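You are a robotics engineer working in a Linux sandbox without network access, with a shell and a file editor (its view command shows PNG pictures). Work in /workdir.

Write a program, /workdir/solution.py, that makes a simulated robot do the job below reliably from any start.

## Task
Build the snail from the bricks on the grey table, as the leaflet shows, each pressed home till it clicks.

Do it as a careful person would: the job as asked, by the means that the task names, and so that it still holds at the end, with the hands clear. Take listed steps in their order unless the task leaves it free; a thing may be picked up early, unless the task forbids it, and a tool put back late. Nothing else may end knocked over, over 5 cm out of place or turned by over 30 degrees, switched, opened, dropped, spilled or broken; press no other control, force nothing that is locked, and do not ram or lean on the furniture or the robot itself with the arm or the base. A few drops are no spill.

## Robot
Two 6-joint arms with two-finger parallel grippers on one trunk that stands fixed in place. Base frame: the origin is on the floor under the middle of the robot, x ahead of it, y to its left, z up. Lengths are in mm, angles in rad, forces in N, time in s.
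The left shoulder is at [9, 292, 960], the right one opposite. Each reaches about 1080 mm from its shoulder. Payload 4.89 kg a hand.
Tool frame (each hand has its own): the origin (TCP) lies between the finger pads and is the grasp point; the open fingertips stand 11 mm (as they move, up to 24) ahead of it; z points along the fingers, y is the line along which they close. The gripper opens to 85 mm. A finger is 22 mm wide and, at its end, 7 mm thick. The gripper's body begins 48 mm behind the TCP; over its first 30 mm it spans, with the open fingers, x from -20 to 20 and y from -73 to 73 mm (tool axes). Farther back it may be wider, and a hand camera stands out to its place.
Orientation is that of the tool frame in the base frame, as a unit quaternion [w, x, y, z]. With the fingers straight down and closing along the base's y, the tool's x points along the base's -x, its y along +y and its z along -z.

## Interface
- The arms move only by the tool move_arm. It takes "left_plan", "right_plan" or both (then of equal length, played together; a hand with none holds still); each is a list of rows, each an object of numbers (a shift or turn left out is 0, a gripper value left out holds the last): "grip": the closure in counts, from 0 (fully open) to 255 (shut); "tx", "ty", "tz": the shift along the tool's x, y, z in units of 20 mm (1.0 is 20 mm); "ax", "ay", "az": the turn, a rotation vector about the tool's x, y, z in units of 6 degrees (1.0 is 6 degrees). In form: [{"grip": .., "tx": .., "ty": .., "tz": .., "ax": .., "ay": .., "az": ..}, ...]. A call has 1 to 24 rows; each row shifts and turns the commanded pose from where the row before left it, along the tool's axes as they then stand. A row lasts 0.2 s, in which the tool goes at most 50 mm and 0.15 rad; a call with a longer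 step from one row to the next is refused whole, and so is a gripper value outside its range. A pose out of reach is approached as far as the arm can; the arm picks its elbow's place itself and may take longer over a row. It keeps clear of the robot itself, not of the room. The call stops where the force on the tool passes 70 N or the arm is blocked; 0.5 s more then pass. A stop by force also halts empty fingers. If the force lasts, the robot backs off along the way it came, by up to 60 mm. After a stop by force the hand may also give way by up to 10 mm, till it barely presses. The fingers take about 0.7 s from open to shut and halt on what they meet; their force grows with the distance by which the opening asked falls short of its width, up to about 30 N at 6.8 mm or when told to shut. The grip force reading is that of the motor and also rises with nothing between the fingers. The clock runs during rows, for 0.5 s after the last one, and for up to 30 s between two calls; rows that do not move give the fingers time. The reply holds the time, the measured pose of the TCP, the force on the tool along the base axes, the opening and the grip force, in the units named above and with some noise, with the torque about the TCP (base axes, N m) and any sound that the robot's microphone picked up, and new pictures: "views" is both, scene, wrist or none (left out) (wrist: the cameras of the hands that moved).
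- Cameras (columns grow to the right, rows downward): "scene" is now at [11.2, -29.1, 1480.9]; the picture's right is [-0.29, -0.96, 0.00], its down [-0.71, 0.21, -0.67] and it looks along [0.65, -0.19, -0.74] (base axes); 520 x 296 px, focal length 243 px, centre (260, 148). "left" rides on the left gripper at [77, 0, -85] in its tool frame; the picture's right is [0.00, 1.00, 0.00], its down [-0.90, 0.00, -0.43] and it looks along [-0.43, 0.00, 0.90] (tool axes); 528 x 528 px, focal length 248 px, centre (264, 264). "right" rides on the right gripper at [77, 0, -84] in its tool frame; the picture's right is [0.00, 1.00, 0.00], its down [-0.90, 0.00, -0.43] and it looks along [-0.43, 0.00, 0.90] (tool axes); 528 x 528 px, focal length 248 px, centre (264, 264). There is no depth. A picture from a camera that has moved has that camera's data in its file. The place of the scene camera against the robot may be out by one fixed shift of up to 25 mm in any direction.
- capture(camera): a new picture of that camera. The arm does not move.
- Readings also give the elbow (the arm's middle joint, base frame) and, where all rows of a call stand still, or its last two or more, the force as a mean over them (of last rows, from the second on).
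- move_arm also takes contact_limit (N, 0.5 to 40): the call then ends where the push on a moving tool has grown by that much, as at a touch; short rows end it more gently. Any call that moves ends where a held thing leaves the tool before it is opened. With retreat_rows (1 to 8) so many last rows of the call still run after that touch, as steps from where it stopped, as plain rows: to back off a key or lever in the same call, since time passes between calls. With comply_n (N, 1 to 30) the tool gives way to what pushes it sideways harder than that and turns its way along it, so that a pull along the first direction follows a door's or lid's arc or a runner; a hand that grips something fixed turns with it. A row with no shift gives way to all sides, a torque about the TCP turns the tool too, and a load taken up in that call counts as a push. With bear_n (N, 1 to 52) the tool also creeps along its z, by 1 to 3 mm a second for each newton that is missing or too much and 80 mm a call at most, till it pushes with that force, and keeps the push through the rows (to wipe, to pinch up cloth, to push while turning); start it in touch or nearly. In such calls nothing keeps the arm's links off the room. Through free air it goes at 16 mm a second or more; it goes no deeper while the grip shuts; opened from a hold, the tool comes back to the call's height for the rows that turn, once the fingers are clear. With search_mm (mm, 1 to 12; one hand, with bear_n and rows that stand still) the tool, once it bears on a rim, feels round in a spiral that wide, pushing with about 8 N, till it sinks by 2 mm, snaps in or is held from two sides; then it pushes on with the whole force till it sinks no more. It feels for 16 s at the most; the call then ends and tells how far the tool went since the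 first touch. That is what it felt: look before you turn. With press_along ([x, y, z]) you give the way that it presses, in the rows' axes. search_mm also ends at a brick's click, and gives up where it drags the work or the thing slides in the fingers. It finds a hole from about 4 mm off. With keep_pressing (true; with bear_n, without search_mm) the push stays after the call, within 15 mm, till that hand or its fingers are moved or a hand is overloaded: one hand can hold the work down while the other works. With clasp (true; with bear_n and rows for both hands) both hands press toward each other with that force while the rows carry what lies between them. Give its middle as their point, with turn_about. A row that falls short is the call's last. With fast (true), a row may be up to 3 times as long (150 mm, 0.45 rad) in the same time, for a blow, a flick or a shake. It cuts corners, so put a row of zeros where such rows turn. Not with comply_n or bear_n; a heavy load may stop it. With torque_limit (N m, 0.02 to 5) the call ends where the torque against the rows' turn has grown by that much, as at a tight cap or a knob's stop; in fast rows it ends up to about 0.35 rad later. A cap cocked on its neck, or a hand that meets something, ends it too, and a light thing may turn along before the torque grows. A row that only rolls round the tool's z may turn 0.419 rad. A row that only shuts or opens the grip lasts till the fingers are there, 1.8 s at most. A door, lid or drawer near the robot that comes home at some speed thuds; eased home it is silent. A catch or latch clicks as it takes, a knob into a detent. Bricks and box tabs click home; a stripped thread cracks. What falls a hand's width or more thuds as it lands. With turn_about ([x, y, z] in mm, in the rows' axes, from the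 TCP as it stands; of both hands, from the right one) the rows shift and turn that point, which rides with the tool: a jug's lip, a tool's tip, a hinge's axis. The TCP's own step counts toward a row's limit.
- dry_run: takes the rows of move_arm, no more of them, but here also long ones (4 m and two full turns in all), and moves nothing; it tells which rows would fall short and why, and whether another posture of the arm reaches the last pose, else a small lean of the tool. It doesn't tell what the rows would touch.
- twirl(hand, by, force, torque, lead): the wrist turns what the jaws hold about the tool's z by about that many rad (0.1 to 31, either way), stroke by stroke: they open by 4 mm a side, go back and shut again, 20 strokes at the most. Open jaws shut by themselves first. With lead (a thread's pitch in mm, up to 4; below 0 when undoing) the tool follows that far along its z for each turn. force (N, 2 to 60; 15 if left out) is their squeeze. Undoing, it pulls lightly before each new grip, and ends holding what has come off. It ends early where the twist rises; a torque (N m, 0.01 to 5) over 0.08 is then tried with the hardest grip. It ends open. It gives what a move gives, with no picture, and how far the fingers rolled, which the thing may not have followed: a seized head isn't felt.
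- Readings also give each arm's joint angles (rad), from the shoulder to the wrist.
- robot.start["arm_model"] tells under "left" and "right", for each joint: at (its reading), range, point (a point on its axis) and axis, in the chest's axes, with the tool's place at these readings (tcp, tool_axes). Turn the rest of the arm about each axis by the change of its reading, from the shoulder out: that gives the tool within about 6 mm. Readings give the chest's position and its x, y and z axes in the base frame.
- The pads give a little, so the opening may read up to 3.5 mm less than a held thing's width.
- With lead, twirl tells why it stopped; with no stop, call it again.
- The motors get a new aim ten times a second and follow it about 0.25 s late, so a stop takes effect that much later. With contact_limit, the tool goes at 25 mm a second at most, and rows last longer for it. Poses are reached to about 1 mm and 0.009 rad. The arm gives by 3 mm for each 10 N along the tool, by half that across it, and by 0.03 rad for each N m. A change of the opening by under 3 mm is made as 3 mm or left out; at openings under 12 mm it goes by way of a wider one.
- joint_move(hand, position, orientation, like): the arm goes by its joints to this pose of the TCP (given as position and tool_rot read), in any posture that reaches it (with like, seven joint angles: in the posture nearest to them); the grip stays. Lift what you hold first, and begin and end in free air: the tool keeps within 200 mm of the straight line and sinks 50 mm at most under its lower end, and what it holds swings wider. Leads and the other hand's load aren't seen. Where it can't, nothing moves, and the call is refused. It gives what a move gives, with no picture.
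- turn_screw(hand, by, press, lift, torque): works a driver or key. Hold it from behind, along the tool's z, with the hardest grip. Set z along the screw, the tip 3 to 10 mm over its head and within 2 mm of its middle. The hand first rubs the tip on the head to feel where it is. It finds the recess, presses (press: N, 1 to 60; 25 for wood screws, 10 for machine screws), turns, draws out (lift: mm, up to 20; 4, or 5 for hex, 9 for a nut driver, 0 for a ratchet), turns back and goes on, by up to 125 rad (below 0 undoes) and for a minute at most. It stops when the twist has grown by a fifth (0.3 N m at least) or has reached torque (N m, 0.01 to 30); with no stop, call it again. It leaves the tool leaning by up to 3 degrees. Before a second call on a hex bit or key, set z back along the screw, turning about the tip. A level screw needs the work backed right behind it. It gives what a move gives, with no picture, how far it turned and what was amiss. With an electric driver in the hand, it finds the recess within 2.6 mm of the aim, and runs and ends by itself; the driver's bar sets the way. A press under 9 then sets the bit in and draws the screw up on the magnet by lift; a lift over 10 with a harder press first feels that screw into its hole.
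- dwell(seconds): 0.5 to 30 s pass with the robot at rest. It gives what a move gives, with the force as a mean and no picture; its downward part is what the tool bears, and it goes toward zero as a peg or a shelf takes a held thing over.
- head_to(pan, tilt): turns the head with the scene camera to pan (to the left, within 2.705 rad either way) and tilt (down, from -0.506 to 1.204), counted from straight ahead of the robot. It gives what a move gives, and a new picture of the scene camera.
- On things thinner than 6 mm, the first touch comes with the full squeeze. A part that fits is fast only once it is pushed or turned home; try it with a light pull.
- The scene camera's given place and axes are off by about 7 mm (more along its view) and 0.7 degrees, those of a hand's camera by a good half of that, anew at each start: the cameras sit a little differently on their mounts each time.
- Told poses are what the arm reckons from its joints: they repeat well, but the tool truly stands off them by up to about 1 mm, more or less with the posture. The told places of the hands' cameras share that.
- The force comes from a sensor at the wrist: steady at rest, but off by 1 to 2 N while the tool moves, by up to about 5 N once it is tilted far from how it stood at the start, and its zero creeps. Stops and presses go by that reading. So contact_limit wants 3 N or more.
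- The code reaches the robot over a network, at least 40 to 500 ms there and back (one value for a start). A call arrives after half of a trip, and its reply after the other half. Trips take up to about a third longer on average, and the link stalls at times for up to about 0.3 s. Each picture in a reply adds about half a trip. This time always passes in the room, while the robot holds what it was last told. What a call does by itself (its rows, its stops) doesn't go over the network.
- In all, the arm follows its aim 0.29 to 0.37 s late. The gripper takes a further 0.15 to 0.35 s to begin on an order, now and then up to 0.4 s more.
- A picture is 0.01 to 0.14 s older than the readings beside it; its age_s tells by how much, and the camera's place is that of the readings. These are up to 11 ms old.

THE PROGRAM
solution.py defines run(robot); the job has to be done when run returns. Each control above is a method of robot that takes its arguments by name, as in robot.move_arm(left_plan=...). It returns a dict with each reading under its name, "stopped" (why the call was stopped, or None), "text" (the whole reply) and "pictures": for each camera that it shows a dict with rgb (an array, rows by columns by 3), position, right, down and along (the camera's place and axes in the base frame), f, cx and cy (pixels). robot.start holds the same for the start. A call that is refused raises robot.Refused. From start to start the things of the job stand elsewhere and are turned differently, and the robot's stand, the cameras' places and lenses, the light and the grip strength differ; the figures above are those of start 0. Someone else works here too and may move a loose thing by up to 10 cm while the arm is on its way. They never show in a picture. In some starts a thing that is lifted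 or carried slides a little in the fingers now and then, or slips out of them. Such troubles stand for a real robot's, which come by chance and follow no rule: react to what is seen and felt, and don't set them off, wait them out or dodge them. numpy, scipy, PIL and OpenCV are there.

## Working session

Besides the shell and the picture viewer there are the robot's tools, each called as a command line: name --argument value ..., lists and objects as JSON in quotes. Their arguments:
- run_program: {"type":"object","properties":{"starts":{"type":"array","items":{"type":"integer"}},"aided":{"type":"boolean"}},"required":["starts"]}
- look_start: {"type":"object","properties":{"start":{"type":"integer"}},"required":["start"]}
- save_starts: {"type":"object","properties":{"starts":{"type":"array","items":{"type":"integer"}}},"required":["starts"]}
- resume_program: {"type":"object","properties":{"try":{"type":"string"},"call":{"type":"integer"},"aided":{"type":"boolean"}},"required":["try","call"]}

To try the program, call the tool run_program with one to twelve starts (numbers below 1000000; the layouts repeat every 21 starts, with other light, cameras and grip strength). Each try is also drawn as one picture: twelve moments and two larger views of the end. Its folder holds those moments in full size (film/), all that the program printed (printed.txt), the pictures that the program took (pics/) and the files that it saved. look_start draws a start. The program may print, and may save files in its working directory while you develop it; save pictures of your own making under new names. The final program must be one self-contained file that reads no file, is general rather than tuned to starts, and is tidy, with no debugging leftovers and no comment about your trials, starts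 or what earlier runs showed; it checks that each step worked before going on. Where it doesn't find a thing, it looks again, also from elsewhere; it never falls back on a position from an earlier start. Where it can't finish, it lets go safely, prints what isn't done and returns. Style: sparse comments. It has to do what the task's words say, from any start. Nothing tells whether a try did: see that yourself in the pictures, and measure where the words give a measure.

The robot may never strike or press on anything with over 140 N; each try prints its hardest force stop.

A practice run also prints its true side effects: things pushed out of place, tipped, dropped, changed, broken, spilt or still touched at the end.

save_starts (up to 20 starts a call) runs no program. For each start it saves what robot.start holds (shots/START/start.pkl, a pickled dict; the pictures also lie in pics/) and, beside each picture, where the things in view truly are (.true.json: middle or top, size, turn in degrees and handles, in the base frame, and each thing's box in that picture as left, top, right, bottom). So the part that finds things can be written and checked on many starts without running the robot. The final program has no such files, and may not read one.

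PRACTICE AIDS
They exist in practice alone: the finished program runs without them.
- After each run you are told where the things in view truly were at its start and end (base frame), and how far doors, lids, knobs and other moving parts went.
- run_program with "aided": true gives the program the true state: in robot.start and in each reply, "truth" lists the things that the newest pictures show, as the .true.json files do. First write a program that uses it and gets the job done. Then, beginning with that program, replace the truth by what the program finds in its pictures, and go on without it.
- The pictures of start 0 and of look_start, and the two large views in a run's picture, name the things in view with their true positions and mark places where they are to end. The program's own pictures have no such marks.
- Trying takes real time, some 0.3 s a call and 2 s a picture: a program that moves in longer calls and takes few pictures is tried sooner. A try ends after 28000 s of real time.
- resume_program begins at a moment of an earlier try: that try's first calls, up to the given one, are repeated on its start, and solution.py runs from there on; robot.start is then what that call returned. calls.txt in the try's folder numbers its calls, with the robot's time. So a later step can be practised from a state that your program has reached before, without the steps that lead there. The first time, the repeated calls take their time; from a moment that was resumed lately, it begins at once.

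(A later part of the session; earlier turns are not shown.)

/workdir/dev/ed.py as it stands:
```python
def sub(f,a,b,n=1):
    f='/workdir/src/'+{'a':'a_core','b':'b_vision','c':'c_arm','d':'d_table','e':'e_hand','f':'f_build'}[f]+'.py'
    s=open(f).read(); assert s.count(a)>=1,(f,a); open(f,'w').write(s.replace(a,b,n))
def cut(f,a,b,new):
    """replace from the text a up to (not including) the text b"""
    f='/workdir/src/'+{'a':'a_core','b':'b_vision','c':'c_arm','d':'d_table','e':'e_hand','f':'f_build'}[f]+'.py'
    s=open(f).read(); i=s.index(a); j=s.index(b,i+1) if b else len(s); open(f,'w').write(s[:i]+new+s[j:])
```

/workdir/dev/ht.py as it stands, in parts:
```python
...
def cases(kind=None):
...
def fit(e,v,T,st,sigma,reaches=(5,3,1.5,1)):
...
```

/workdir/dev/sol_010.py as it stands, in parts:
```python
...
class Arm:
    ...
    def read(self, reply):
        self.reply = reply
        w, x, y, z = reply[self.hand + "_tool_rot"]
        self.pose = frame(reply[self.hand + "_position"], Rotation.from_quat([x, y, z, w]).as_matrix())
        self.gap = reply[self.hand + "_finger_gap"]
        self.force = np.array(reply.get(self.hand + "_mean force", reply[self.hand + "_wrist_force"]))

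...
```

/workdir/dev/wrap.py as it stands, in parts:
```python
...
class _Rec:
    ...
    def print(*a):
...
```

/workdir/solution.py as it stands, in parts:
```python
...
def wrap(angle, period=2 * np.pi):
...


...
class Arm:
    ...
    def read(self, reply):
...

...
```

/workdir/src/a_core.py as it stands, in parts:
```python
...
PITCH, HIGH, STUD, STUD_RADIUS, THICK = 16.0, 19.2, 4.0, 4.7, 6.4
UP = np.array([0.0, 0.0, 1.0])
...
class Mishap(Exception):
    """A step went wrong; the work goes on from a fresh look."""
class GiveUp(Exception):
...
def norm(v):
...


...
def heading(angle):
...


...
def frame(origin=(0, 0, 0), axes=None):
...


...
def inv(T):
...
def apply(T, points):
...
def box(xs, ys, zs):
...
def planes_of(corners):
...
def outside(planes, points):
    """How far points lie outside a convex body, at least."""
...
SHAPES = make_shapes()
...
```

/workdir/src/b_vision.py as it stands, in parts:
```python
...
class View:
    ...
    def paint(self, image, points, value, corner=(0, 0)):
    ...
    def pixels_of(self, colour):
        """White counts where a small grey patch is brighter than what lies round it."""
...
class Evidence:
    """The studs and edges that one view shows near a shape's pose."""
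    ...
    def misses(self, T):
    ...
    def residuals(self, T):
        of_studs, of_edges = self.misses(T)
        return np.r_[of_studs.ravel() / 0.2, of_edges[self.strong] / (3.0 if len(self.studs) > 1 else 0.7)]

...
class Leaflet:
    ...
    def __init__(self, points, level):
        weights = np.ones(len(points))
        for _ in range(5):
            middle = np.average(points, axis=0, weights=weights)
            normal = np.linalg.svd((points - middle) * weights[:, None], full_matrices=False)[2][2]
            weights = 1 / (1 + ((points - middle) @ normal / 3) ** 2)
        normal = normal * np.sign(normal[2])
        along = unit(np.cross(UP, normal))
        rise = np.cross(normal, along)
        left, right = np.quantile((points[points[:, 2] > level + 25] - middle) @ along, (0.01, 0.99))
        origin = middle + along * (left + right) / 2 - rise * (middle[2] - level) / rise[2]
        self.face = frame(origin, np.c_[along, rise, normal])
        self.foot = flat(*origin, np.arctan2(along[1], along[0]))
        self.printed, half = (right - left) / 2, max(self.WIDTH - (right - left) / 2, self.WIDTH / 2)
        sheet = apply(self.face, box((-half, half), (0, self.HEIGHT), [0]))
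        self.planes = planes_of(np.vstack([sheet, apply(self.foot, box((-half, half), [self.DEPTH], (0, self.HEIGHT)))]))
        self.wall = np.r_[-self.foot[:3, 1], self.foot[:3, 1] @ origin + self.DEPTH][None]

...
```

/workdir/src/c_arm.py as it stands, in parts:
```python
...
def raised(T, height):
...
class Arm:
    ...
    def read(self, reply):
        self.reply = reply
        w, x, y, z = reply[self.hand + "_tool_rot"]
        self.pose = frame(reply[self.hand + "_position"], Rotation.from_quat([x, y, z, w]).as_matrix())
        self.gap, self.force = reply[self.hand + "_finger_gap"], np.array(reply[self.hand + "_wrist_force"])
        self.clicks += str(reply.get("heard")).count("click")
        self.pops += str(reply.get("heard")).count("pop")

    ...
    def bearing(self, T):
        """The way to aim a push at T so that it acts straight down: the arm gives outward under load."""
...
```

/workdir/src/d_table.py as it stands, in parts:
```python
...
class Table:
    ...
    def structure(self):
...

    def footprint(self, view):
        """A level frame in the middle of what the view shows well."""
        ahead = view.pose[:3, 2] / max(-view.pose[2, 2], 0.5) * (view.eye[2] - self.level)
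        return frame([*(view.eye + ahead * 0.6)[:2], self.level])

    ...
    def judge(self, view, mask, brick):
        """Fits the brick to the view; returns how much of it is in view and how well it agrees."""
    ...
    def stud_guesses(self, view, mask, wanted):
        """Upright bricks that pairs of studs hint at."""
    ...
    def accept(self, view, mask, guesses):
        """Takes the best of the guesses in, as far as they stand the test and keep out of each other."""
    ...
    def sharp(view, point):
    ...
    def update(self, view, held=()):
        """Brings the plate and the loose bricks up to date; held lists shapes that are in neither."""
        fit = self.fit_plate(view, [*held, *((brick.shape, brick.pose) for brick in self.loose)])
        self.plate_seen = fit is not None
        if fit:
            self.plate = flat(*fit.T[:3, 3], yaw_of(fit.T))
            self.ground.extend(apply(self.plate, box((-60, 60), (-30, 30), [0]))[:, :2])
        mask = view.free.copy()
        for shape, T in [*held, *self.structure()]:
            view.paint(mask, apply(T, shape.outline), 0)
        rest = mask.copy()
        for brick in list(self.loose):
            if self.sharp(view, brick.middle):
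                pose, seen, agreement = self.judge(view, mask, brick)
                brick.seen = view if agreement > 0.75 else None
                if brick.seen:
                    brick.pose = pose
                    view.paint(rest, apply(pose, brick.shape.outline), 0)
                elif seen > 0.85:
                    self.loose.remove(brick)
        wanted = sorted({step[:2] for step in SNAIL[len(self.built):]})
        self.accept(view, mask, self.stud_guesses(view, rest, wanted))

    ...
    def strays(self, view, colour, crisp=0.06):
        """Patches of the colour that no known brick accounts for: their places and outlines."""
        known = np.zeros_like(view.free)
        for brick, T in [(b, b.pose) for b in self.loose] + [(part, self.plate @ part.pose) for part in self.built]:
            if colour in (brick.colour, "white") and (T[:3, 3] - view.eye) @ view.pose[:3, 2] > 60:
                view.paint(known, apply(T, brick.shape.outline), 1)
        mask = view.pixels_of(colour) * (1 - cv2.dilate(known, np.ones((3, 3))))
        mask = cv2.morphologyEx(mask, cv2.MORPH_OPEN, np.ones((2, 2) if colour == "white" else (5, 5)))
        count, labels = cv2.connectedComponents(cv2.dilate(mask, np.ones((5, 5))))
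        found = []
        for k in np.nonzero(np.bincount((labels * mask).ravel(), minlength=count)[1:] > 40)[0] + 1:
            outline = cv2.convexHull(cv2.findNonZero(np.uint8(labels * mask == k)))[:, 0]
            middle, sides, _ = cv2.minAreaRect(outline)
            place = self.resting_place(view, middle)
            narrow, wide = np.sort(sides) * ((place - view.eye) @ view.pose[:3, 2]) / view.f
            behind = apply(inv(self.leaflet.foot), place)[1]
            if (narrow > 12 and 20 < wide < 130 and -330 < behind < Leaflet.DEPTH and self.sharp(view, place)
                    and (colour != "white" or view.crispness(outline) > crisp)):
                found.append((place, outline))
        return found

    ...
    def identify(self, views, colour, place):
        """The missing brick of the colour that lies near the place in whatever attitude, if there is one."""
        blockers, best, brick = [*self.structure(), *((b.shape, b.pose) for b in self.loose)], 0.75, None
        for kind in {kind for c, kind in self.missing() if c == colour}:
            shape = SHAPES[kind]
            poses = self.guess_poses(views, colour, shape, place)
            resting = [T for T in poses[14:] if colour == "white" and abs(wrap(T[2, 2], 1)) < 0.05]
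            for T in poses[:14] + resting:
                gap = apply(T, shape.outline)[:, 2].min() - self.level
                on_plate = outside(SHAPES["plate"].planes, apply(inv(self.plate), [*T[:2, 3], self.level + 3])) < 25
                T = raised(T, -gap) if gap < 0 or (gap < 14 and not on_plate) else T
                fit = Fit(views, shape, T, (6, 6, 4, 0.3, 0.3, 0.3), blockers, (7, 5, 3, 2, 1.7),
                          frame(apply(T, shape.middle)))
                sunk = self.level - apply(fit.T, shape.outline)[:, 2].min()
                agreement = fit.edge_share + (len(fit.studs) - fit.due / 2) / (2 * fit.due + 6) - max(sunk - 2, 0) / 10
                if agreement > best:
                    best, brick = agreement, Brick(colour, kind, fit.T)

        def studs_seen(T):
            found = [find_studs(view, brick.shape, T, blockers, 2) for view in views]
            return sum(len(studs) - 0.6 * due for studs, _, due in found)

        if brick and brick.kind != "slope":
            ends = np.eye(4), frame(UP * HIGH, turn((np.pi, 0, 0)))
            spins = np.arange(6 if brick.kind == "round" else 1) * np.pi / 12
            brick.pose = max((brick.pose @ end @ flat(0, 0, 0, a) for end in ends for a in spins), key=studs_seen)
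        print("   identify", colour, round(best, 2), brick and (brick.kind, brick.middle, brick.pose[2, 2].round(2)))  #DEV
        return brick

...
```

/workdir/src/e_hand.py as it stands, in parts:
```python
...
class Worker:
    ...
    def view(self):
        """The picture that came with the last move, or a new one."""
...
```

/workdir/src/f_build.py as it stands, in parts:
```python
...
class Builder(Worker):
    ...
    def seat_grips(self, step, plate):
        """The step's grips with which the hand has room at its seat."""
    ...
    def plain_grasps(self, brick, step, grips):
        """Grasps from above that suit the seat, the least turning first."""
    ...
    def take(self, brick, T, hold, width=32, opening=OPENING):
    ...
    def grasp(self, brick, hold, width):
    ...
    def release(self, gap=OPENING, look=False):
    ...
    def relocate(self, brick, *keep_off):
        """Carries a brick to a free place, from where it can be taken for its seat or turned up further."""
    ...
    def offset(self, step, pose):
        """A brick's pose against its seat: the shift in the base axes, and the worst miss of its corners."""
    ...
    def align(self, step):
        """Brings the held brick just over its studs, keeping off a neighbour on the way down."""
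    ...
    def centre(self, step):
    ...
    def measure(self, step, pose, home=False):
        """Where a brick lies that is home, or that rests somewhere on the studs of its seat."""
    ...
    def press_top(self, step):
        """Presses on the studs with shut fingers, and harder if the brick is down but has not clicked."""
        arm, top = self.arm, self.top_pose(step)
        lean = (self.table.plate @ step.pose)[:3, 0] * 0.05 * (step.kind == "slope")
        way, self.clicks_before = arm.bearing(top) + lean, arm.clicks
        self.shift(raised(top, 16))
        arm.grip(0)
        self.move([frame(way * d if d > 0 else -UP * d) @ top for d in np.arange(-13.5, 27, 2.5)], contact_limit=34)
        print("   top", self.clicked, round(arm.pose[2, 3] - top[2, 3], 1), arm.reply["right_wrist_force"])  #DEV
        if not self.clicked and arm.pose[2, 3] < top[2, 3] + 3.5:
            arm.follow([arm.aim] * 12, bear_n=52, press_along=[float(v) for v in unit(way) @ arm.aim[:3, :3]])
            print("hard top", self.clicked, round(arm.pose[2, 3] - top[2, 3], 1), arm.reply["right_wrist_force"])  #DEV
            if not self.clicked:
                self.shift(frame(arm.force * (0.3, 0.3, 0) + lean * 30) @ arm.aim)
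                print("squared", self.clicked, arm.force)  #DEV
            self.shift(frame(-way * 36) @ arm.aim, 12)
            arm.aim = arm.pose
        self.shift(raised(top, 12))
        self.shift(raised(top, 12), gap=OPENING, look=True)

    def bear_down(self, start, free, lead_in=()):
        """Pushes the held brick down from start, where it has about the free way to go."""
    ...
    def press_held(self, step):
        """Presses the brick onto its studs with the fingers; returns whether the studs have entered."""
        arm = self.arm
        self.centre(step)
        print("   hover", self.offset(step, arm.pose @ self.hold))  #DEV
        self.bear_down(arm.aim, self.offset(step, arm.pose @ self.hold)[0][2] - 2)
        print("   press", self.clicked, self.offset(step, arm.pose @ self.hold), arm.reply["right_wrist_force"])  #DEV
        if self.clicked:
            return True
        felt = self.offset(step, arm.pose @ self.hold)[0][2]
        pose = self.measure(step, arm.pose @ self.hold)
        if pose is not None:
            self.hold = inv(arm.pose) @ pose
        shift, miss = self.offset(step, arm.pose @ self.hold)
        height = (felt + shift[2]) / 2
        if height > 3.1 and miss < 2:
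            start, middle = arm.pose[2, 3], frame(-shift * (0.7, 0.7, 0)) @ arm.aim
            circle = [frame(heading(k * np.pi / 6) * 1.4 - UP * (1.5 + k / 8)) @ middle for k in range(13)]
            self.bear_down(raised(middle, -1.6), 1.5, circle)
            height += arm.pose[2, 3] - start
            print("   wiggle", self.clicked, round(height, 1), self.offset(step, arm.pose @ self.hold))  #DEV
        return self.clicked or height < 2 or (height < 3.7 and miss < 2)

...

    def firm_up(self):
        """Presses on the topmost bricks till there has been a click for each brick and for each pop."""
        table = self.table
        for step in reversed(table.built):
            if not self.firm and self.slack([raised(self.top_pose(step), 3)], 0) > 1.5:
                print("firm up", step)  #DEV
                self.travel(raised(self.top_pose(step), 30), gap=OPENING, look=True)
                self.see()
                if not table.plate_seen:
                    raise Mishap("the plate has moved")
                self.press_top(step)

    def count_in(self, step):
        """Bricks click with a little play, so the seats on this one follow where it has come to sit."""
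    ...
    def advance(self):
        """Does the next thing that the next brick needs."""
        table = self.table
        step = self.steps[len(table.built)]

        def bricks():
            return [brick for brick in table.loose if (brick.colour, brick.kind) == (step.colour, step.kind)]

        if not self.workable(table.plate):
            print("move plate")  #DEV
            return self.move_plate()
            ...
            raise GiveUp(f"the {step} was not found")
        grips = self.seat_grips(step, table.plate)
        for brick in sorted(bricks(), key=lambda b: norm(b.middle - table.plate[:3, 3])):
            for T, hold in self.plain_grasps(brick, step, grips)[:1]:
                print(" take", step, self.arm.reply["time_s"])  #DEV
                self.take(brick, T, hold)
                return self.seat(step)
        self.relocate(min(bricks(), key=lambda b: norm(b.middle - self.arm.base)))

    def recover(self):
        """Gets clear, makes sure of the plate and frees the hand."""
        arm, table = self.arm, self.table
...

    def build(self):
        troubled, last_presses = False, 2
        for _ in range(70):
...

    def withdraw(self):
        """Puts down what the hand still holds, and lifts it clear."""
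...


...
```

```bash
cd /workdir && python - <<'E'
import sys; sys.path[:0]=['dev']
from ht import *
for kind in ('2x2','round','2x3','slope'):
  C=list(cases(kind))
  for w in (3.0,2.0,1.5,1.1):
    def res(self,T,w=w):
        a,b=self.misses(T); return np.r_[a.ravel()/0.2,b[self.strong]/w]
    S.Evidence.residuals=res
    out=[];big=[]
    for e,v,T,st in C:
        f=fit(e,v,T,st,(4,1.5,4,0.01,0.025,0.15 if kind=='round' else 0.015)); d=inv(T)@f.T
        out.append([*d[:3,3],len(f.studs)])
        if abs(d[2,3])>1.4: big.append((e['run'],e['k'],round(float(d[2,3]),1),len(f.studs)))
    out=np.array(out,float)
    print(kind,w,len(out),np.quantile(out[:,2],(0.02,.1,.5,.9,.98)),out[:,2].std().round(2),out[:,3].mean().round(1),big[:9])
E
sed -n '/take blue slope/,+12p' runs/015_start25/full.txt | head -16; grep -n "red 2x2" -A6 runs/015_start25/full.txt | head; python dev/replay.py calls 15:25 100 175 | grep -i "pop\|click"
```

```text
2x2 3.0 144 [-2.56 -0.83 -0.16  0.39  0.69] 0.71 4.0 [('15:25', 92, -2.8, 4), ('15:25', 94, -2.6, 4), ('15:25', 109, -2.6, 4), ('15:25', 111, -2.5, 4), ('15:33', 125, -3.4, 4), ('18:56', 141, -1.9, 4), ('18:56', 143, -2.2, 4), ('18:57', 127, -2.5, 4), ('18:57', 129, -2.4, 4)]
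2x2 2.0 144 [-2.48 -0.57  0.02  0.52  0.74] 0.7 4.0 [('15:25', 92, -2.7, 4), ('15:25', 94, -2.4, 4), ('15:25', 109, -2.6, 4), ('15:25', 111, -2.5, 4), ('15:33', 125, -3.3, 4), ('18:56', 141, -1.7, 4), ('18:56', 143, -2.0, 4), ('18:57', 127, -2.4, 4), ('18:57', 129, -2.1, 4)]
2x2 1.5 144 [-2.49 -0.49  0.11  0.62  0.86] 0.7 4.0 [('15:25', 92, -2.5, 4), ('15:25', 94, -2.3, 4), ('15:25', 109, -2.6, 4), ('15:25', 111, -2.5, 4), ('15:33', 125, -3.3, 4), ('18:56', 141, -1.6, 4), ('18:56', 143, -1.9, 4), ('18:57', 127, -2.2, 4), ('18:57', 129, -1.9, 4)]
2x2 1.1 144 [-2.46 -0.44  0.16  0.62  0.92] 0.7 4.0 [('15:25', 92, -2.4, 4), ('15:25', 94, -2.1, 4), ('15:25', 109, -2.7, 4), ('15:25', 111, -2.6, 4), ('15:33', 125, -3.2, 4), ('18:56', 141, -1.5, 4), ('18:56', 143, -1.7, 4), ('18:57', 127, -2.1, 4), ('18:57', 129, -1.7, 4)]
round 3.0 46 [-0.69 -0.57  0.01  0.61  0.89] 0.43 3.9 []
round 2.0 46 [-0.68 -0.46  0.04  0.62  0.87] 0.42 3.9 []
round 1.5 46 [-0.69 -0.37  0.09  0.63  0.98] 0.4 3.9 []
round 1.1 46 [-0.61 -0.38  0.11  0.62  1.15] 0.41 3.9 []
2x3 3.0 97 [-0.93 -0.57 -0.16  0.38  0.48] 0.4 6.0 [('15:33', 173, -2.0, 6), ('15:33', 175, -1.7, 6)]
2x3 2.0 97 [-0.81 -0.48 -0.04  0.44  0.65] 0.4 6.0 [('15:33', 173, -1.9, 6), ('15:33', 175, -1.5, 6)]
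2x3 1.5 97 [-0.71 -0.38  0.02  0.52  0.75] 0.4 6.0 [('15:33', 173, -1.7, 6), ('15:33', 175, -1.5, 6)]
2x3 1.1 97 [-0.69 -0.34  0.11  0.62  0.87] 0.41 6.0 [('15:33', 173, -1.6, 6)]
slope 3.0 148 [-2.29 -1.58 -0.61  0.09  0.73] 0.69 2.0 [('15:23', 151, -1.7, 2), ('15:23', 153, -1.5, 2), ('15:25', 154, -3.3, 2), ('15:25', 156, -2.9, 2), ('15:26', 41, -1.5, 2), ('15:26', 43, -1.5, 2), ('15:33', 65, -2.8, 2), ('15:33', 200, -1.7, 2), ('15:33', 214, -1.8, 2)]
slope 2.0 148 [-1.41 -0.98 -0.43  0.19  0.93] 0.57 2.0 [('15:25', 154, -3.3, 2), ('15:25', 156, -2.8, 2), ('15:33', 65, -1.4, 2), ('18:23', 181, -1.5, 2)]
slope 1.5 148 [-1.25 -0.79 -0.18  0.31  0.97] 0.56 2.0 [('15:25', 154, -3.2, 2), ('15:25', 156, -2.7, 2)]
slope 1.1 148 [-1.06 -0.71 -0.02  0.64  1.05] 0.76 2.0 [('15:25', 154, -3.2, 2), ('15:25', 156, -2.7, 2), ('15:33', 229, 5.8, 1)]
148  take blue slope 330.1
154    hold [ 1.07 -0.28 -3.28] [-0.1   0.32 -0.17]
156    hold [0.07 0.15 0.36] [ 0.03 -0.45  0.21]
157    hover (([-0.33, -0.39,  6.18]), (0.54))
158    press False (([ 0.11, -0.38,  2.37]), (0.42))
158    measure False True (([ 0.08, -0.34,  0.76]), (0.41))
162    top False -1.6
163 hard top True -2.4
166    measure True True (([ 0.08, -0.28, -0.  ]), (0.3))
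167  take blue slope 373.2
173    hold [-0.31  0.52 -0.62] [ 0.43 -1.64 -0.9 ]
175    hold [ 1.13  0.04 -0.44] [ 0.24 -1.82  0.05]
176    hover (([-0.17,  0.27,  6.9 ]), (0.34))
42:103  take red 2x2 231.7
43-109    hold [-1.44  0.72 -2.55] [ 0.55  1.47 -0.38]
44-111    hold [ 0.18 -0.68 -0.07] [ 0.13  0.33 -0.  ]
45-112    hover (([-0.28, -0.03,  6.15]), (0.34))
46-113    press True (([-0.35,  0.09,  0.55]), (0.47))
47-114    measure True True (([-0.14,  0.3 , -0.  ]), (0.37))
48-115  take pink 2x2 257.8
100 move 17 34 [860.0, -354.4, 813.2] 0.0 [0.9, 0.0, 3.4] click ight hand): the force on the tool changed by as mu 
113 move 12 14 [797.1, -305.8, 818.0] 31.4 [0.6, 0.3, 0.6] click ight hand): the force on the tool changed by as mu PIC
133 move 12 14 [821.8, -324.9, 815.5] 31.4 [0.8, 0.2, 1.0] click ight hand): the force on the tool changed by as mu PIC
146 move 12 14 [860.2, -354.1, 815.5] 31.4 [0.9, 0.4, 1.0] click ight hand): the force on the tool changed by as mu PIC
163 move 12 52 [802.5, -309.8, 850.8] 0.0 [-10.4, -0.9, 51.7] click  
```

```bash
cd /workdir && python - <<'E'
import sys; sys.path[:0]=['dev']
from ed import *
sub('b','''        return np.r_[of_studs.ravel() / 0.2, of_edges[self.strong] / (3.0 if len(self.studs) > 1 else 0.7)]''',
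'''        return np.r_[of_studs.ravel() / 0.2, of_edges[self.strong] / np.clip(0.75 * len(self.studs), 0.7, 3)]''')
sub('b','''        self.planes = planes_of(np.vstack([sheet, apply(self.foot, box((-half, half), [self.DEPTH], (0, self.HEIGHT)))]))
''','''        back = apply(self.foot, box((-half, half), [self.DEPTH], (0, self.HEIGHT)))
        self.planes = planes_of(np.vstack([sheet, back]))
''')
cut('d','''        for brick, T in [(b, b.pose) for b in self.loose] + [(part''','''        mask = view.pixels_of(colour)''',
'''        parts = [(part, self.plate @ part.pose) for part in self.built]
        parts.sort(key=lambda entry: (entry[0].layer, -norm(entry[1][:3, 3] - view.eye)))
        for brick, T in parts + [(b, b.pose) for b in self.loose if colour in (b.colour, "white")]:
            alike = colour in (brick.colour, "white")
            if (T[:3, 3] - view.eye) @ view.pose[:3, 2] > 60:
                view.paint(known, apply(T, brick.shape.outline if alike else brick.shape.corners), int(alike))
''')
cut('f','''        lean = (self.table.plate @ step.pose)[:3, 0] * 0.05''','''        self.shift(raised(top, 16))''',
'''        lean = (self.table.plate @ step.pose)[:3, 0] * 0.1 * (step.kind == "slope")
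        way, self.clicks_before = arm.bearing(top) + lean, arm.clicks
''')
sub('f','top[2, 3] + 3.5:','top[2, 3] + 1.6:')
cut('f','''            if not self.clicked:
                self.shift(frame(arm.force''','''            self.shift(frame(-way * 36)''','')
sub('c','''        self.gap, self.force = reply[self.hand + "_finger_gap"], np.array(reply[self.hand + "_wrist_force"])''','''        self.gap = reply[self.hand + "_finger_gap"]''')
cut('f','''        height = (felt + shift[2]) / 2''','''    def firm_up''','''        height, tippy = (felt + shift[2]) / 2, step.kind == "slope"
        if height > (1.5 if tippy else 3.1) and miss < 2:
            start, middle = arm.pose[2, 3], frame(-shift * (0.7, 0.7, 0)) @ arm.aim
            circle = [frame(heading(k * np.pi / 6) * 1.4 - UP * (1.5 + k / 8)) @ middle for k in range(13)]
            self.bear_down(raised(middle, -1.6), 1.5, circle)
            height += arm.pose[2, 3] - start
            print("   wiggle", self.clicked, round(height, 1), self.offset(step, arm.pose @ self.hold))  #DEV
        return self.clicked or height < 1.5 or (height < 3.7 and miss < 2 and not tippy)

    def seat(self, step):
        """Presses the held brick home, in the fingers or else from above."""
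        arm, brick = self.arm, self.held
        self.clicks_before = arm.clicks
        self.align(step)
        for attempt in range(6):
            if self.clicked or self.press_held(step) or attempt in (2, 4):
                pose = arm.pose @ self.hold
                self.table.lost_at = pose[:3, 3]
                self.release(look=self.clicked)
                if not self.clicked:
                    self.press_top(step)
                if self.clicked:
                    return self.count_in(step)
                pose = self.measure(step, pose)
                if pose is None:
                    raise Mishap(f"the {step} left its seat")
                shift, miss = self.offset(step, pose)
                if max(shift[2], miss) < 1.5:
                    return self.count_in(step)
                self.shift(pose @ inv(self.hold), 8)
                self.grasp(brick, self.hold, 32)
            self.shift(raised(arm.pose, 6), look=True)
        raise Mishap(f"the {step} did not go home")

''')
cut('f','''        grips = self.seat_grips(step, table.plate)
        for brick in sorted(bricks()''','''    def recover''','''        grips = self.seat_grips(step, table.plate)
        fallen = [brick for brick in table.loose if table.on_plate(brick.middle) and step.near(brick, table.plate)]
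        for brick in sorted(bricks(), key=lambda b: norm(b.middle - table.plate[:3, 3])):
            for T, hold in self.plain_grasps(brick, step, grips)[:fallen in ([], [brick])]:
                print(" take", step, self.arm.reply["time_s"])  #DEV
                self.take(brick, T, hold)
                return self.seat(step)
        self.relocate(min(fallen or bricks(), key=lambda b: norm(b.middle - self.arm.base)))

''')
E
grep -n "fallen" src/f_build.py
```

```text
451:        fallen = [brick for brick in table.loose if table.on_plate(brick.middle) and step.near(brick, table.plate)]
453:            for T, hold in self.plain_grasps(brick, step, grips)[:fallen in ([], [brick])]:
457:        self.relocate(min(fallen or bricks(), key=lambda b: norm(b.middle - self.arm.base)))
```

```bash
cd /workdir && python - <<'E'
import sys; sys.path[:0]=['dev']
from ed import *
cut('f','''        fallen = [brick for brick''','''    def recover''','''        choice = [brick for brick in table.loose if table.over_plate(brick.middle)] or bricks()
        for brick in sorted(set(choice) & set(bricks()), key=lambda b: norm(b.middle - table.plate[:3, 3])):
            for T, hold in self.plain_grasps(brick, step, grips)[:1]:
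                print(" take", step, self.arm.reply["time_s"])  #DEV
                self.take(brick, T, hold)
                return self.seat(step)
        self.relocate(min(choice, key=lambda b: norm(b.middle - self.arm.base)))

''')
sub('d','''    def footprint(self, view):''','''    def over_plate(self, point, margin=8):
        return (abs(apply(inv(self.plate), point)[:2]) < SHAPES["plate"].size[:2] / 2 + margin).all()

    def footprint(self, view):''')
sub('d','''                on_plate = outside(SHAPES["plate"].planes, apply(inv(self.plate), [*T[:2, 3], self.level + 3])) < 25
                T = raised(T, -gap) if gap < 0 or (gap < 14 and not on_plate) else T
''','''                T = raised(T, -gap) if gap < 0 or (gap < 14 and not self.over_plate(T[:3, 3], 25)) else T
''')
cut('f','''        troubled, last_presses = False, 2''','''    def withdraw''','''        built, mishaps = self.table.built, []
        troubled, last_presses = False, 2
        for _ in range(90):
            try:
                if troubled:
                    self.recover()
                elif len(built) < len(self.steps):
                    self.advance()
                elif self.firm:
                    return
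                elif last_presses:
                    last_presses -= 1
                    self.firm_up()
                else:
                    raise GiveUp("a brick has not clicked home")
                troubled = False
            except (Mishap, self.arm.robot.Refused) as mishap:
                print("again:", mishap)
                troubled = True
                mishaps.append(len(built))
                if mishaps.count(len(built)) > 11:
                    break
        raise GiveUp("too many mishaps")

''')
E
tail -c 200 src/a_core.py | cat -A | tail -3; tail -n 3 src/b_vision.py | cat -A | cut -c1-60; head -3 src/c_arm.py; tail -n 3 src/c_arm.py | cat -A; head -3 src/b_vision.py
cat > dev/e10.py <<'E'

# forces a badly placed first blue slope, pressed from above, and then a mishap
_ph = Builder.press_held
def _bad(B, step):
    if len(B.table.built) == 8 and not hasattr(B, 'spoilt'):
        B.spoilt = True; arm = B.arm; mode = int(abs(B.table.plate[0, 3]) * 10) % 3
        B.centre(step)
        back = -(B.table.plate @ step.pose)[:3, 0] * 2.6
        B.shift(frame(back) @ arm.aim)
        B.bear_down(arm.aim, 4)
        print('SPOIL', mode, B.clicked)
        if mode and not B.clicked:
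            B.table.lost_at = (arm.pose @ B.hold)[:3, 3] if mode == 1 else None
            B.release(); B.press_top(step)
            if not B.clicked: raise Mishap('forced')
        return True
    return _ph(B, step)
Builder.press_held = _bad
E
```

```text
    points = np.vstack(points)$
    cell = np.where(points[:, 2:] > -20, 3, 12)$
    return points[np.unique(np.c_[points // cell, cell], axis=0, return_index=True)[1]]$
        t = -eye[2] / np.where(abs(rays[..., 2]) < 1e-9, 1e-
        x, y = eye[0] + t * rays[..., 0], eye[1] + t * rays[
        view.free[(t > 0) & (abs(x) < self.printed + 25) & (
# ---------------------------------------------------------------- the arm

FINGERS_DOWN = np.diag([-1.0, 1.0, -1.0])
        return self.follow([self.aim], gap=gap, look=look)$
$
$
# ---------------------------------------------------------------- pictures

def told_camera(picture):
```

```bash
cd /workdir && cat > dev/join.py <<'E'
import sys,glob
final=sys.argv[1:]==['final']
parts=[open(f).read().strip('\n') for f in sorted(glob.glob('/workdir/src/*.py'))+([] if final else sys.argv[1:]+['/workdir/dev/wrap.py'])]
s='\n\n\n'.join(parts)+'\n'
if final: s=''.join(l for l in s.splitlines(True) if '#DEV' not in l)
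open('/workdir/solution.py','w').write(s)
E
cat > mk.sh <<'E'
#!/bin/sh
cd /workdir
python dev/join.py $1 && python -c "import solution" && wc -l solution.py
E
./mk.sh dev/e10.py
```

```text
1726 solution.py
```

run_program --starts '[48,23,44,12,26,33]' --aided true

```text
start 48: the program ran to its end; ended at 463 s after 200 calls; force stops 0; side effects: none; picture: runs/019_start48/film.png
truly, at the start (base frame, mm): green base plate middle [768.0, -317.0, 745.0], turned 33.0 degrees; yellow two-by-two sloped brick middle [484.0, -141.0, 752.0], turned 9.0 degrees; yellow two-by-four brick middle [963.0, -419.0, 752.0], turned -43.0 degrees; yellow two-by-three brick middle [878.0, -356.0, 752.0], turned 16.0 degrees; blue two-by-four brick middle [872.0, -496.0, 752.0], turned 112.0 degrees; yellow two-by-two brick middle [562.0, -182.0, 752.0], turned -76.0 degrees; red two-by-two brick middle [832.0, -407.0, 752.0], turned 24.0 degrees; pink two-by-two brick middle [576.0, -13.0, 752.0], turned -46.0 degrees; yellow two-by-three brick middle [756.0, 1.0, 752.0], turned 34.0 degrees; blue two-by-two sloped brick middle [688.0, -175.0, 752.0], turned 17.0 degrees; blue two-by-two sloped brick middle [584.0, -112.0, 752.0], turned -17.0 degrees; white round brick middle [618.0, -209.0, 752.0], turned -41.0 degrees
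truly, at the end (base frame, mm): green base plate middle [768.0, -320.0, 745.0], turned 33.0 degrees; yellow two-by-two sloped brick middle [714.0, -354.0, 758.0], turned -147.0 degrees; yellow two-by-four brick middle [755.0, -328.0, 758.0], turned 33.0 degrees; yellow two-by-three brick middle [802.0, -298.0, 758.0], turned 33.0 degrees; blue two-by-four brick middle [755.0, -328.0, 777.0], turned -147.0 degrees; yellow two-by-two brick middle [808.0, -293.0, 777.0], turned -57.0 degrees; red two-by-two brick middle [741.0, -337.0, 797.0], turned -57.0 degrees; pink two-by-two brick middle [768.0, -320.0, 796.0], turned -57.0 degrees; yellow two-by-three brick middle [815.0, -289.0, 797.0], turned 33.0 degrees; blue two-by-two sloped brick middle [741.0, -337.0, 816.0], turned -147.0 degrees; blue two-by-two sloped brick middle [768.0, -320.0, 816.0], turned 33.0 degrees; white round brick middle [808.0, -293.0, 816.0], turned -57.0 degrees; snail leaflet middle [967.0, -246.0, 887.0], turned -43.0 degrees
125 relocate yellow 2x3 1.0 pitch 0.56 0.56 left 1.0 31
161 SPOIL 0 False
200 the snail is built

start 23: the program ran to its end; ended at 387 s after 198 calls; force stops 0; side effects: none; picture: runs/019_start23/film.png
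truly, at the start (base frame, mm): green base plate middle [781.0, -348.0, 745.0], turned -163.0 degrees; yellow two-by-two sloped brick middle [641.0, -246.0, 752.0], turned 81.0 degrees; yellow two-by-four brick middle [951.0, -425.0, 752.0], turned 34.0 degrees; yellow two-by-three brick middle [648.0, -117.0, 752.0], turned -156.0 degrees; blue two-by-four brick middle [1006.0, -660.0, 752.0], turned -40.0 degrees; yellow two-by-two brick middle [497.0, -156.0, 752.0], turned -174.0 degrees; red two-by-two brick middle [906.0, -572.0, 752.0], turned 117.0 degrees; pink two-by-two brick middle [693.0, -213.0, 752.0], turned -58.0 degrees; yellow two-by-three brick middle [714.0, -147.0, 752.0], turned 161.0 degrees; blue two-by-two sloped brick middle [498.0, 11.0, 752.0], turned 63.0 degrees; blue two-by-two sloped brick middle [578.0, -101.0, 752.0], turned -42.0 degrees; white round brick middle [604.0, -313.0, 752.0], turned -119.0 degrees
truly, at the end (base frame, mm): green base plate middle [780.0, -349.0, 745.0], turned -162.0 degrees; yellow two-by-two sloped brick middle [720.0, -369.0, 758.0], turned -162.0 degrees; yellow two-by-four brick middle [765.0, -354.0, 758.0], turned 18.0 degrees; yellow two-by-three brick middle [834.0, -332.0, 797.0], turned -161.0 degrees; blue two-by-four brick middle [765.0, -354.0, 777.0], turned -162.0 degrees; yellow two-by-two brick middle [826.0, -334.0, 777.0], turned -162.0 degrees; red two-by-two brick middle [750.0, -359.0, 797.0], turned 108.0 degrees; pink two-by-two brick middle [780.0, -349.0, 796.0], turned -72.0 degrees; yellow two-by-three brick middle [818.0, -337.0, 758.0], turned -162.0 degrees; blue two-by-two sloped brick middle [780.0, -349.0, 816.0], turned 19.0 degrees; blue two-by-two sloped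 brick middle [750.0, -359.0, 816.0], turned -162.0 degrees; white round brick middle [826.0, -334.0, 816.0], turned 19.0 degrees; snail leaflet middle [892.0, -156.0, 887.0], turned -48.0 degrees
70 relocate blue 2x4 1.0 pitch -0.28 -0.28 left 1.0 31
159 SPOIL 0 False
198 the snail is built

start 44: the program ran to its end; ended at 509 s after 206 calls; force stops 0; side effects: none; picture: runs/019_start44/film.png
truly, at the start (base frame, mm): green base plate middle [781.0, -348.0, 745.0], turned -163.0 degrees; yellow two-by-two sloped brick middle [641.0, -246.0, 752.0], turned 81.0 degrees; yellow two-by-four brick middle [951.0, -425.0, 752.0], turned 34.0 degrees; yellow two-by-three brick middle [648.0, -117.0, 752.0], turned -156.0 degrees; blue two-by-four brick middle [1006.0, -660.0, 752.0], turned -40.0 degrees; yellow two-by-two brick middle [497.0, -156.0, 752.0], turned -174.0 degrees; red two-by-two brick middle [906.0, -572.0, 752.0], turned 117.0 degrees; pink two-by-two brick middle [693.0, -213.0, 752.0], turned -58.0 degrees; yellow two-by-three brick middle [714.0, -147.0, 752.0], turned 161.0 degrees; blue two-by-two sloped brick middle [498.0, 11.0, 752.0], turned 63.0 degrees; blue two-by-two sloped brick middle [578.0, -101.0, 752.0], turned -42.0 degrees; white round brick middle [604.0, -313.0, 752.0], turned -119.0 degrees; snail leaflet middle [892.0, -156.0, 887.0], turned -48.0 degrees
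truly, at the end (base frame, mm): green base plate middle [786.0, -350.0, 745.0], turned -162.0 degrees; yellow two-by-two sloped brick middle [725.0, -369.0, 758.0], turned -162.0 degrees; yellow two-by-four brick middle [771.0, -355.0, 758.0], turned 18.0 degrees; yellow two-by-three brick middle [839.0, -333.0, 796.0], turned -162.0 degrees; blue two-by-four brick middle [771.0, -355.0, 777.0], turned -162.0 degrees; yellow two-by-two brick middle [832.0, -335.0, 777.0], turned -162.0 degrees; red two-by-two brick middle [755.0, -360.0, 796.0], turned 18.0 degrees; pink two-by-two brick middle [786.0, -350.0, 796.0], turned -72.0 degrees; yellow two-by-three brick middle [824.0, -338.0, 758.0], turned -162.0 degrees; blue two-by-two sloped brick middle [786.0, -350.0, 816.0], turned 18.0 degrees; blue two-by-two sloped brick middle [755.0, -360.0, 816.0], turned -162.0 degrees; white round brick middle [832.0, -335.0, 816.0], turned 18.0 degrees; snail leaflet middle [892.0, -156.0, 887.0], turned -48.0 degrees
17 relocate white round 1.0 pitch -0.0 0.0 left 1.0 32
18 again: the white round is not where it was
70 relocate blue 2x4 1.0 pitch -0.28 -0.28 left 1.0 31
161 SPOIL 0 False
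206 the snail is built

start 12: the program ran to its end; ended at 728 s after 301 calls; force stops 0; side effects: none; picture: runs/019_start12/film.png
truly, at the start (base frame, mm): green base plate middle [950.0, -475.0, 745.0], turned 58.0 degrees; yellow two-by-two sloped brick middle [656.0, -188.0, 752.0], turned -95.0 degrees; yellow two-by-four brick middle [828.0, -444.0, 752.0], turned 52.0 degrees; yellow two-by-three brick middle [721.0, -360.0, 752.0], turned -148.0 degrees; blue two-by-four brick middle [1096.0, -562.0, 752.0], turned -3.0 degrees; yellow two-by-two brick middle [825.0, -353.0, 752.0], turned 21.0 degrees; red two-by-two brick middle [988.0, -670.0, 752.0], turned 31.0 degrees; pink two-by-two brick middle [693.0, -274.0, 752.0], turned 71.0 degrees; yellow two-by-three brick middle [624.0, -328.0, 752.0], turned -65.0 degrees; blue two-by-two sloped brick middle [498.0, -72.0, 752.0], turned -177.0 degrees; blue two-by-two sloped brick middle [779.0, -193.0, 752.0], turned -2.0 degrees; white round brick middle [541.0, 36.0, 752.0], turned 17.0 degrees; snail leaflet middle [920.0, -170.0, 887.0], turned -47.0 degrees
truly, at the end (base frame, mm): green base plate middle [918.0, -474.0, 745.0], turned 55.0 degrees; yellow two-by-two sloped brick middle [881.0, -526.0, 758.0], turned -125.0 degrees; yellow two-by-four brick middle [908.0, -487.0, 758.0], turned 55.0 degrees; yellow two-by-three brick middle [941.0, -441.0, 758.0], turned -125.0 degrees; blue two-by-four brick middle [908.0, -487.0, 777.0], turned 55.0 degrees; yellow two-by-two brick middle [946.0, -435.0, 777.0], turned 54.0 degrees; red two-by-two brick middle [899.0, -500.0, 796.0], turned -36.0 degrees; pink two-by-two brick middle [918.0, -474.0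, 796.0], turned 54.0 degrees; yellow two-by-three brick middle [950.0, -428.0, 797.0], turned -126.0 degrees; blue two-by-two sloped brick middle [498.0, -72.0, 752.0], turned -177.0 degrees; blue two-by-two sloped brick middle [901.0, -497.0, 820.0], turned -124.0 degrees; white round brick middle [541.0, 36.0, 752.0], turned 17.0 degrees; snail leaflet middle [920.0, -170.0, 887.0], turned -47.0 degrees
19 move plate
79 relocate blue 2x4 1.0 pitch -0.56 -0.56 left 1.0 31
122 relocate red 2x2 1.0 pitch -0.28 -0.28 left 1.0 31
184 SPOIL 1 False
190 again: forced
200 again: the blue slope is not where it was
210 again: the blue slope is not where it was
220 again: the blue slope is not where it was
230 again: the blue slope is not where it was
240 again: the blue slope is not where it was
250 again: the blue slope is not where it was
260 again: the blue slope is not where it was
270 again: the blue slope is not where it was
280 again: the blue slope is not where it was
290 again: the blue slope is not where it was
300 again: the blue slope is not where it was
300 stopped: too many mishaps
301 not built in: blue slope, blue slope, white round

start 26: the program ran to its end; ended at 683 s after 264 calls; force stops 0; side effects: none; picture: runs/019_start26/film.png
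truly, at the start (base frame, mm): green base plate middle [818.0, -407.0, 745.0], turned -124.0 degrees; yellow two-by-two sloped brick middle [570.0, -145.0, 752.0], turned 4.0 degrees; yellow two-by-four brick middle [964.0, -465.0, 752.0], turned -155.0 degrees; yellow two-by-three brick middle [660.0, -264.0, 752.0], turned -38.0 degrees; blue two-by-four brick middle [954.0, -604.0, 752.0], turned -21.0 degrees; yellow two-by-two brick middle [775.0, -297.0, 752.0], turned -10.0 degrees; red two-by-two brick middle [842.0, -523.0, 752.0], turned -26.0 degrees; pink two-by-two brick middle [725.0, -345.0, 752.0], turned -19.0 degrees; yellow two-by-three brick middle [526.0, -208.0, 752.0], turned 59.0 degrees; blue two-by-two sloped brick middle [640.0, -125.0, 752.0], turned 117.0 degrees; blue two-by-two sloped brick middle [651.0, -329.0, 752.0], turned -145.0 degrees; white round brick middle [706.0, -199.0, 752.0], turned 160.0 degrees
truly, at the end (base frame, mm): green base plate middle [818.0, -409.0, 745.0], turned -124.0 degrees; yellow two-by-two sloped brick middle [782.0, -462.0, 758.0], turned -125.0 degrees; yellow two-by-four brick middle [809.0, -422.0, 758.0], turned -124.0 degrees; yellow two-by-three brick middle [841.0, -376.0, 758.0], turned 56.0 degrees; blue two-by-four brick middle [809.0, -422.0, 777.0], turned 56.0 degrees; yellow two-by-two brick middle [845.0, -369.0, 777.0], turned -34.0 degrees; red two-by-two brick middle [800.0, -435.0, 797.0], turned -125.0 degrees; pink two-by-two brick middle [818.0, -409.0, 796.0], turned -34.0 degrees; yellow two-by-three brick middle [850.0, -363.0, 797.0], turned 56.0 degrees; blue two-by-two sloped brick middle [640.0, -125.0, 752.0], turned 117.0 degrees; blue two-by-two sloped brick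 middle [802.0, -433.0, 820.0], turned -126.0 degrees; white round brick middle [706.0, -199.0, 752.0], turned 160.0 degrees; snail leaflet middle [955.0, -212.0, 887.0], turned -43.0 degrees
147 SPOIL 1 False
153 again: forced
163 again: the blue slope is not where it was
173 again: the blue slope is not where it was
183 again: the blue slope is not where it was
193 again: the blue slope is not where it was
203 again: the blue slope is not where it was
213 again: the blue slope is not where it was
223 again: the blue slope is not where it was
233 again: the blue slope is not where it was
243 again: the blue slope is not where it was
253 again: the blue slope is not where it was
263 again: the blue slope is not where it was
263 stopped: too many mishaps
264 not built in: blue slope, blue slope, white round

start 33: the program ran to its end; ended at 1040 s after 406 calls; force stops 0; side effects: none; picture: runs/019_start33/film.png
truly, at the start (base frame, mm): green base plate middle [950.0, -475.0, 745.0], turned 58.0 degrees; yellow two-by-two sloped brick middle [656.0, -188.0, 752.0], turned -95.0 degrees; yellow two-by-four brick middle [828.0, -444.0, 752.0], turned 52.0 degrees; yellow two-by-three brick middle [721.0, -360.0, 752.0], turned -148.0 degrees; blue two-by-four brick middle [1096.0, -562.0, 752.0], turned -3.0 degrees; yellow two-by-two brick middle [825.0, -353.0, 752.0], turned 21.0 degrees; red two-by-two brick middle [988.0, -670.0, 752.0], turned 31.0 degrees; pink two-by-two brick middle [693.0, -274.0, 752.0], turned 71.0 degrees; yellow two-by-three brick middle [624.0, -328.0, 752.0], turned -65.0 degrees; blue two-by-two sloped brick middle [498.0, -72.0, 752.0], turned -177.0 degrees; blue two-by-two sloped brick middle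 [779.0, -193.0, 752.0], turned -2.0 degrees; white round brick middle [541.0, 36.0, 752.0], turned 17.0 degrees; snail leaflet middle [920.0, -170.0, 887.0], turned -47.0 degrees
truly, at the end (base frame, mm): green base plate middle [919.0, -476.0, 745.0], turned 58.0 degrees; yellow two-by-two sloped brick middle [885.0, -531.0, 758.0], turned -122.0 degrees; yellow two-by-four brick middle [911.0, -490.0, 758.0], turned 58.0 degrees; yellow two-by-three brick middle [940.0, -442.0, 758.0], turned -122.0 degrees; blue two-by-four brick middle [911.0, -490.0, 777.0], turned 58.0 degrees; yellow two-by-two brick middle [944.0, -436.0, 777.0], turned 58.0 degrees; pink two-by-two brick middle [919.0, -476.0, 797.0], turned 58.0 degrees; yellow two-by-three brick middle [949.0, -429.0, 796.0], turned -122.0 degrees; blue two-by-two sloped brick middle [498.0, -72.0, 752.0], turned -177.0 degrees; blue two-by-two sloped brick middle [903.0, -502.0, 820.0], turned -122.0 degrees; white round brick middle [541.0, 36.0, 752.0], turned 17.0 degrees; snail leaflet middle [920.0, -170.0, 887.0], turned -47.0 degrees
24 move plate
79 relocate blue 2x4 1.0 pitch -0.56 -0.56 left 1.0 31
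120 relocate red 2x2 1.0 pitch -0.28 -0.28 left 1.0 31
179 SPOIL 2 False
185 again: forced
205 again: the blue slope is not where it was
225 again: the blue slope is not where it was
245 again: the blue slope is not where it was
265 again: the blue slope is not where it was
285 again: the blue slope is not where it was
305 again: the blue slope is not where it was
325 again: the blue slope is not where it was
345 again: the blue slope is not where it was
365 again: the blue slope is not where it was
385 again: the blue slope is not where it was
405 again: the blue slope is not where it was
405 stopped: too many mishaps
406 not built in: blue slope, blue slope, white round
```

```bash
cd /workdir && python - <<'E'
import sys; sys.path[:0]=['dev']
from ed import *
cut('d','''        mask = view.free.copy()
        for shape, T in [*held, *self.structure()]:''','''                brick.seen = view if''','''
        def unhidden(height):
            mask = view.free.copy()
            for shape, T in [*held, *(part for part in self.structure() if part[1][2, 3] + HIGH > height)]:
                view.paint(mask, apply(T, shape.outline), 0)
            return mask

        rest = unhidden(self.level)
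        for brick in list(self.loose):
            if self.sharp(view, brick.middle):
                pose, seen, agreement = self.judge(view, unhidden(brick.middle[2] - 4), brick)
''')
sub('d','self.accept(view, mask, self.stud_guesses(view, rest, wanted))','self.accept(view, unhidden(self.level), self.stud_guesses(view, rest, wanted))')
E
sed -n '/def update/,/def resting/p' src/d_table.py; sed -n '/SPOIL/,+8p' runs/019_start12/full.txt; sed -n '/SPOIL/,+14p' runs/019_start48/full.txt;  sed -n '/SPOIL/,+14p' runs/019_start23/full.txt; sed -n '/SPOIL/,+14p' runs/019_start44/full.txt; sed -n 14,24p runs/019_start44/full.txt; head -12 runs/019_start44/full.txt; ./mk.sh dev/e10.py
```

```text
    def update(self, view, held=()):
        """Brings the plate and the loose bricks up to date; held lists shapes that are in neither."""
        fit = self.fit_plate(view, [*held, *((brick.shape, brick.pose) for brick in self.loose)])
        self.plate_seen = fit is not None
        if fit:
            self.plate = flat(*fit.T[:3, 3], yaw_of(fit.T))
            self.ground.extend(apply(self.plate, box((-60, 60), (-30, 30), [0]))[:, :2])

        def unhidden(height):
            mask = view.free.copy()
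            for shape, T in [*held, *(part for part in self.structure() if part[1][2, 3] + HIGH > height)]:
                view.paint(mask, apply(T, shape.outline), 0)
            return mask

        rest = unhidden(self.level)
        for brick in list(self.loose):
            if self.sharp(view, brick.middle):
                pose, seen, agreement = self.judge(view, unhidden(brick.middle[2] - 4), brick)
                brick.seen = view if agreement > 0.75 else None
                if brick.seen:
                    brick.pose = pose
                    view.paint(rest, apply(pose, brick.shape.outline), 0)
                elif seen > 0.85:
                    self.loose.remove(brick)
        wanted = sorted({step[:2] for step in SNAIL[len(self.built):]})
        self.accept(view, unhidden(self.level), self.stud_guesses(view, rest, wanted))

    def resting_place(self, view, pixel):
184 SPOIL 1 False
188    top False 3.8 [0.7, 0.0, 3.6]
190 again: forced
198    identify blue 1.14 ('slope', ([ 899.84, -497.38,  820.12]), (1.0))
198  take blue slope 443.9
200 again: the blue slope is not where it was
208    identify blue 1.14 ('slope', ([ 899.87, -497.19,  820.21]), (1.0))
208  take blue slope 470.8
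210 again: the blue slope is not where it was
161 SPOIL 0 False
165    top False 3.5 [-0.2, 0.5, 3.1]
167    measure False True (([2.49, 1.73, 3.99]), (3.27))
170    hold [ 0.35 -0.3  -0.26] [-0.34  0.01  0.7 ]
171    hover (([-0.42, -0.26,  6.1 ]), (0.59))
172    press True (([-0.45, -0.65, -0.21]), (0.81)) [-0.8, 0.2, 0.6]
173    measure True True (([ 0.02,  0.05, -0.  ]), (0.1))
174  take blue slope 406.4
180    hold [-0.26 -1.   -0.39] [ 0.13 -1.39 -0.45]
182    hold [ 0.88  0.26 -0.26] [ 0.25 -1.49  0.14]
183    hover (([0.04, 0.33, 6.57]), (0.33))
184    press True (([ 0.1 ,  0.44, -0.43]), (0.46)) [-0.2, 0.4, 1.3]
185    measure True True (([-0.01, -0.34, -0.  ]), (0.38))
186  take white round 434.7
192    hold [ 0.47 -1.15 -1.02] [ 0.2   1.02 -0.39]
159 SPOIL 0 False
163    top False 3.7 [0.3, 0.4, 2.4]
165    measure False True (([2.59, 1.36, 4.16]), (3.45))
168    hold [ 0.09 -0.62 -0.25] [ 0.26 -1.   -0.7 ]
169    hover (([0.22, 0.14, 6.16]), (0.43))
170    press True (([ 0.06,  0.23, -0.15]), (0.37)) [0.3, 0.3, 2.6]
171    measure True True (([0.11, 0.17, 0.  ]), (0.22))
172  take blue slope 336.1
178    hold [-0.92  0.5  -0.56] [-0.31 -1.71 -0.66]
180    hold [ 0.22  0.72 -0.49] [ 0.03 -1.17  0.03]
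181    hover (([-0.11,  0.28,  6.65]), (0.38))
182    press True (([-0.05,  0.3 , -0.02]), (0.38)) [0.1, 0.9, 0.9]
183    measure True True (([-0.11, -0.11, -0.  ]), (0.19))
184  take white round 360.6
191    hold [ 0.57  0.42 -0.82] [-0.35  0.92 -0.96]
161 SPOIL 0 False
165    top False 3.3 [0.3, 1.5, 2.7]
167    measure False True (([2.01, 0.88, 4.28]), (4.85))
170    hold [-0.01  1.1  -0.06] [-0.38 -0.96  0.97]
177    hover (([ 1.41, -0.32,  5.83]), (1.58))
178    press True (([ 1.15, -0.48,  0.21]), (1.38)) [0.0, 0.3, 0.7]
179    measure True True (([ 0.48,  0.04, -0.01]), (0.49))
180  take blue slope 443.6
186    hold [0.29 0.34 0.12] [ 0.18 -1.85  0.1 ]
188    hold [ 0.09  0.07 -0.48] [-0.12 -1.32 -0.03]
189    hover (([0.17, 0.32, 5.68]), (0.4))
190    press True (([-0.07,  0.33, -0.41]), (0.36)) [0.1, 0.1, 1.5]
191    measure True True (([-0.03,  0.07,  0.  ]), (0.08))
192  take white round 474.0
199    hold [-1.09  0.06 -0.29] [-0.07 -1.09 -0.31]
46    hold [ 0.95  0.21 -1.31] [ 0.01 -1.86  0.03]
48    hover (([ 0.25, -0.31,  6.88]), (0.41))
49    press False (([ 0.53, -0.29,  3.78]), (0.61)) [0.5, -0.2, -1.1]
49    measure False True (([-1.17, -0.72,  2.29]), (1.38))
50    wiggle True -0.9 (([ 0.46, -0.17, -1.63]), (0.49))
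51    measure True True (([ 0. ,  0.3, -0. ]), (0.32))
52  take yellow 2x3 142.8
58    hold [-0.42  0.1   0.29] [ 0.11 -0.74 -0.26]
60    hold [0.27 0.13 0.22] [ 0.31 -0.5   0.01]
61    hover (([ 0.  , -0.14,  6.43]), (0.18))
62    press False (([-0.3 , -0.14,  3.23]), (0.36)) [-0.2, 0.1, 0.4]
17  level 740.94 mount [-1.38  5.33  1.51] leaflet 169 [ 845.82 -194.9   740.94] -48.5 211.0 15.7 [] 56.4
17 relocate white round 1.0 pitch -0.0 0.0 left 1.0 32
18 again: the white round is not where it was
20  take yellow 2x4 64.5
26    hold [-0.44 -0.72  0.3 ] [-0.04 -0.07  0.23]
28    hold [0.14 0.28 0.14] [-0.04  0.21  0.09]
29    hover (([-0.01, -0.29,  6.33]), (0.49))
30    press False (([-0.01, -0.29,  3.03]), (0.48)) [0.1, 0.2, -0.3]
30    measure False True (([-0.12,  0.07,  3.04]), (0.2))
34    top True -0.0 [-0.6, 0.5, 3.5]
36    measure True True (([-0.12, -0.  ,  0.  ]), (0.12))
37  take yellow slope 102.7
1730 solution.py
```

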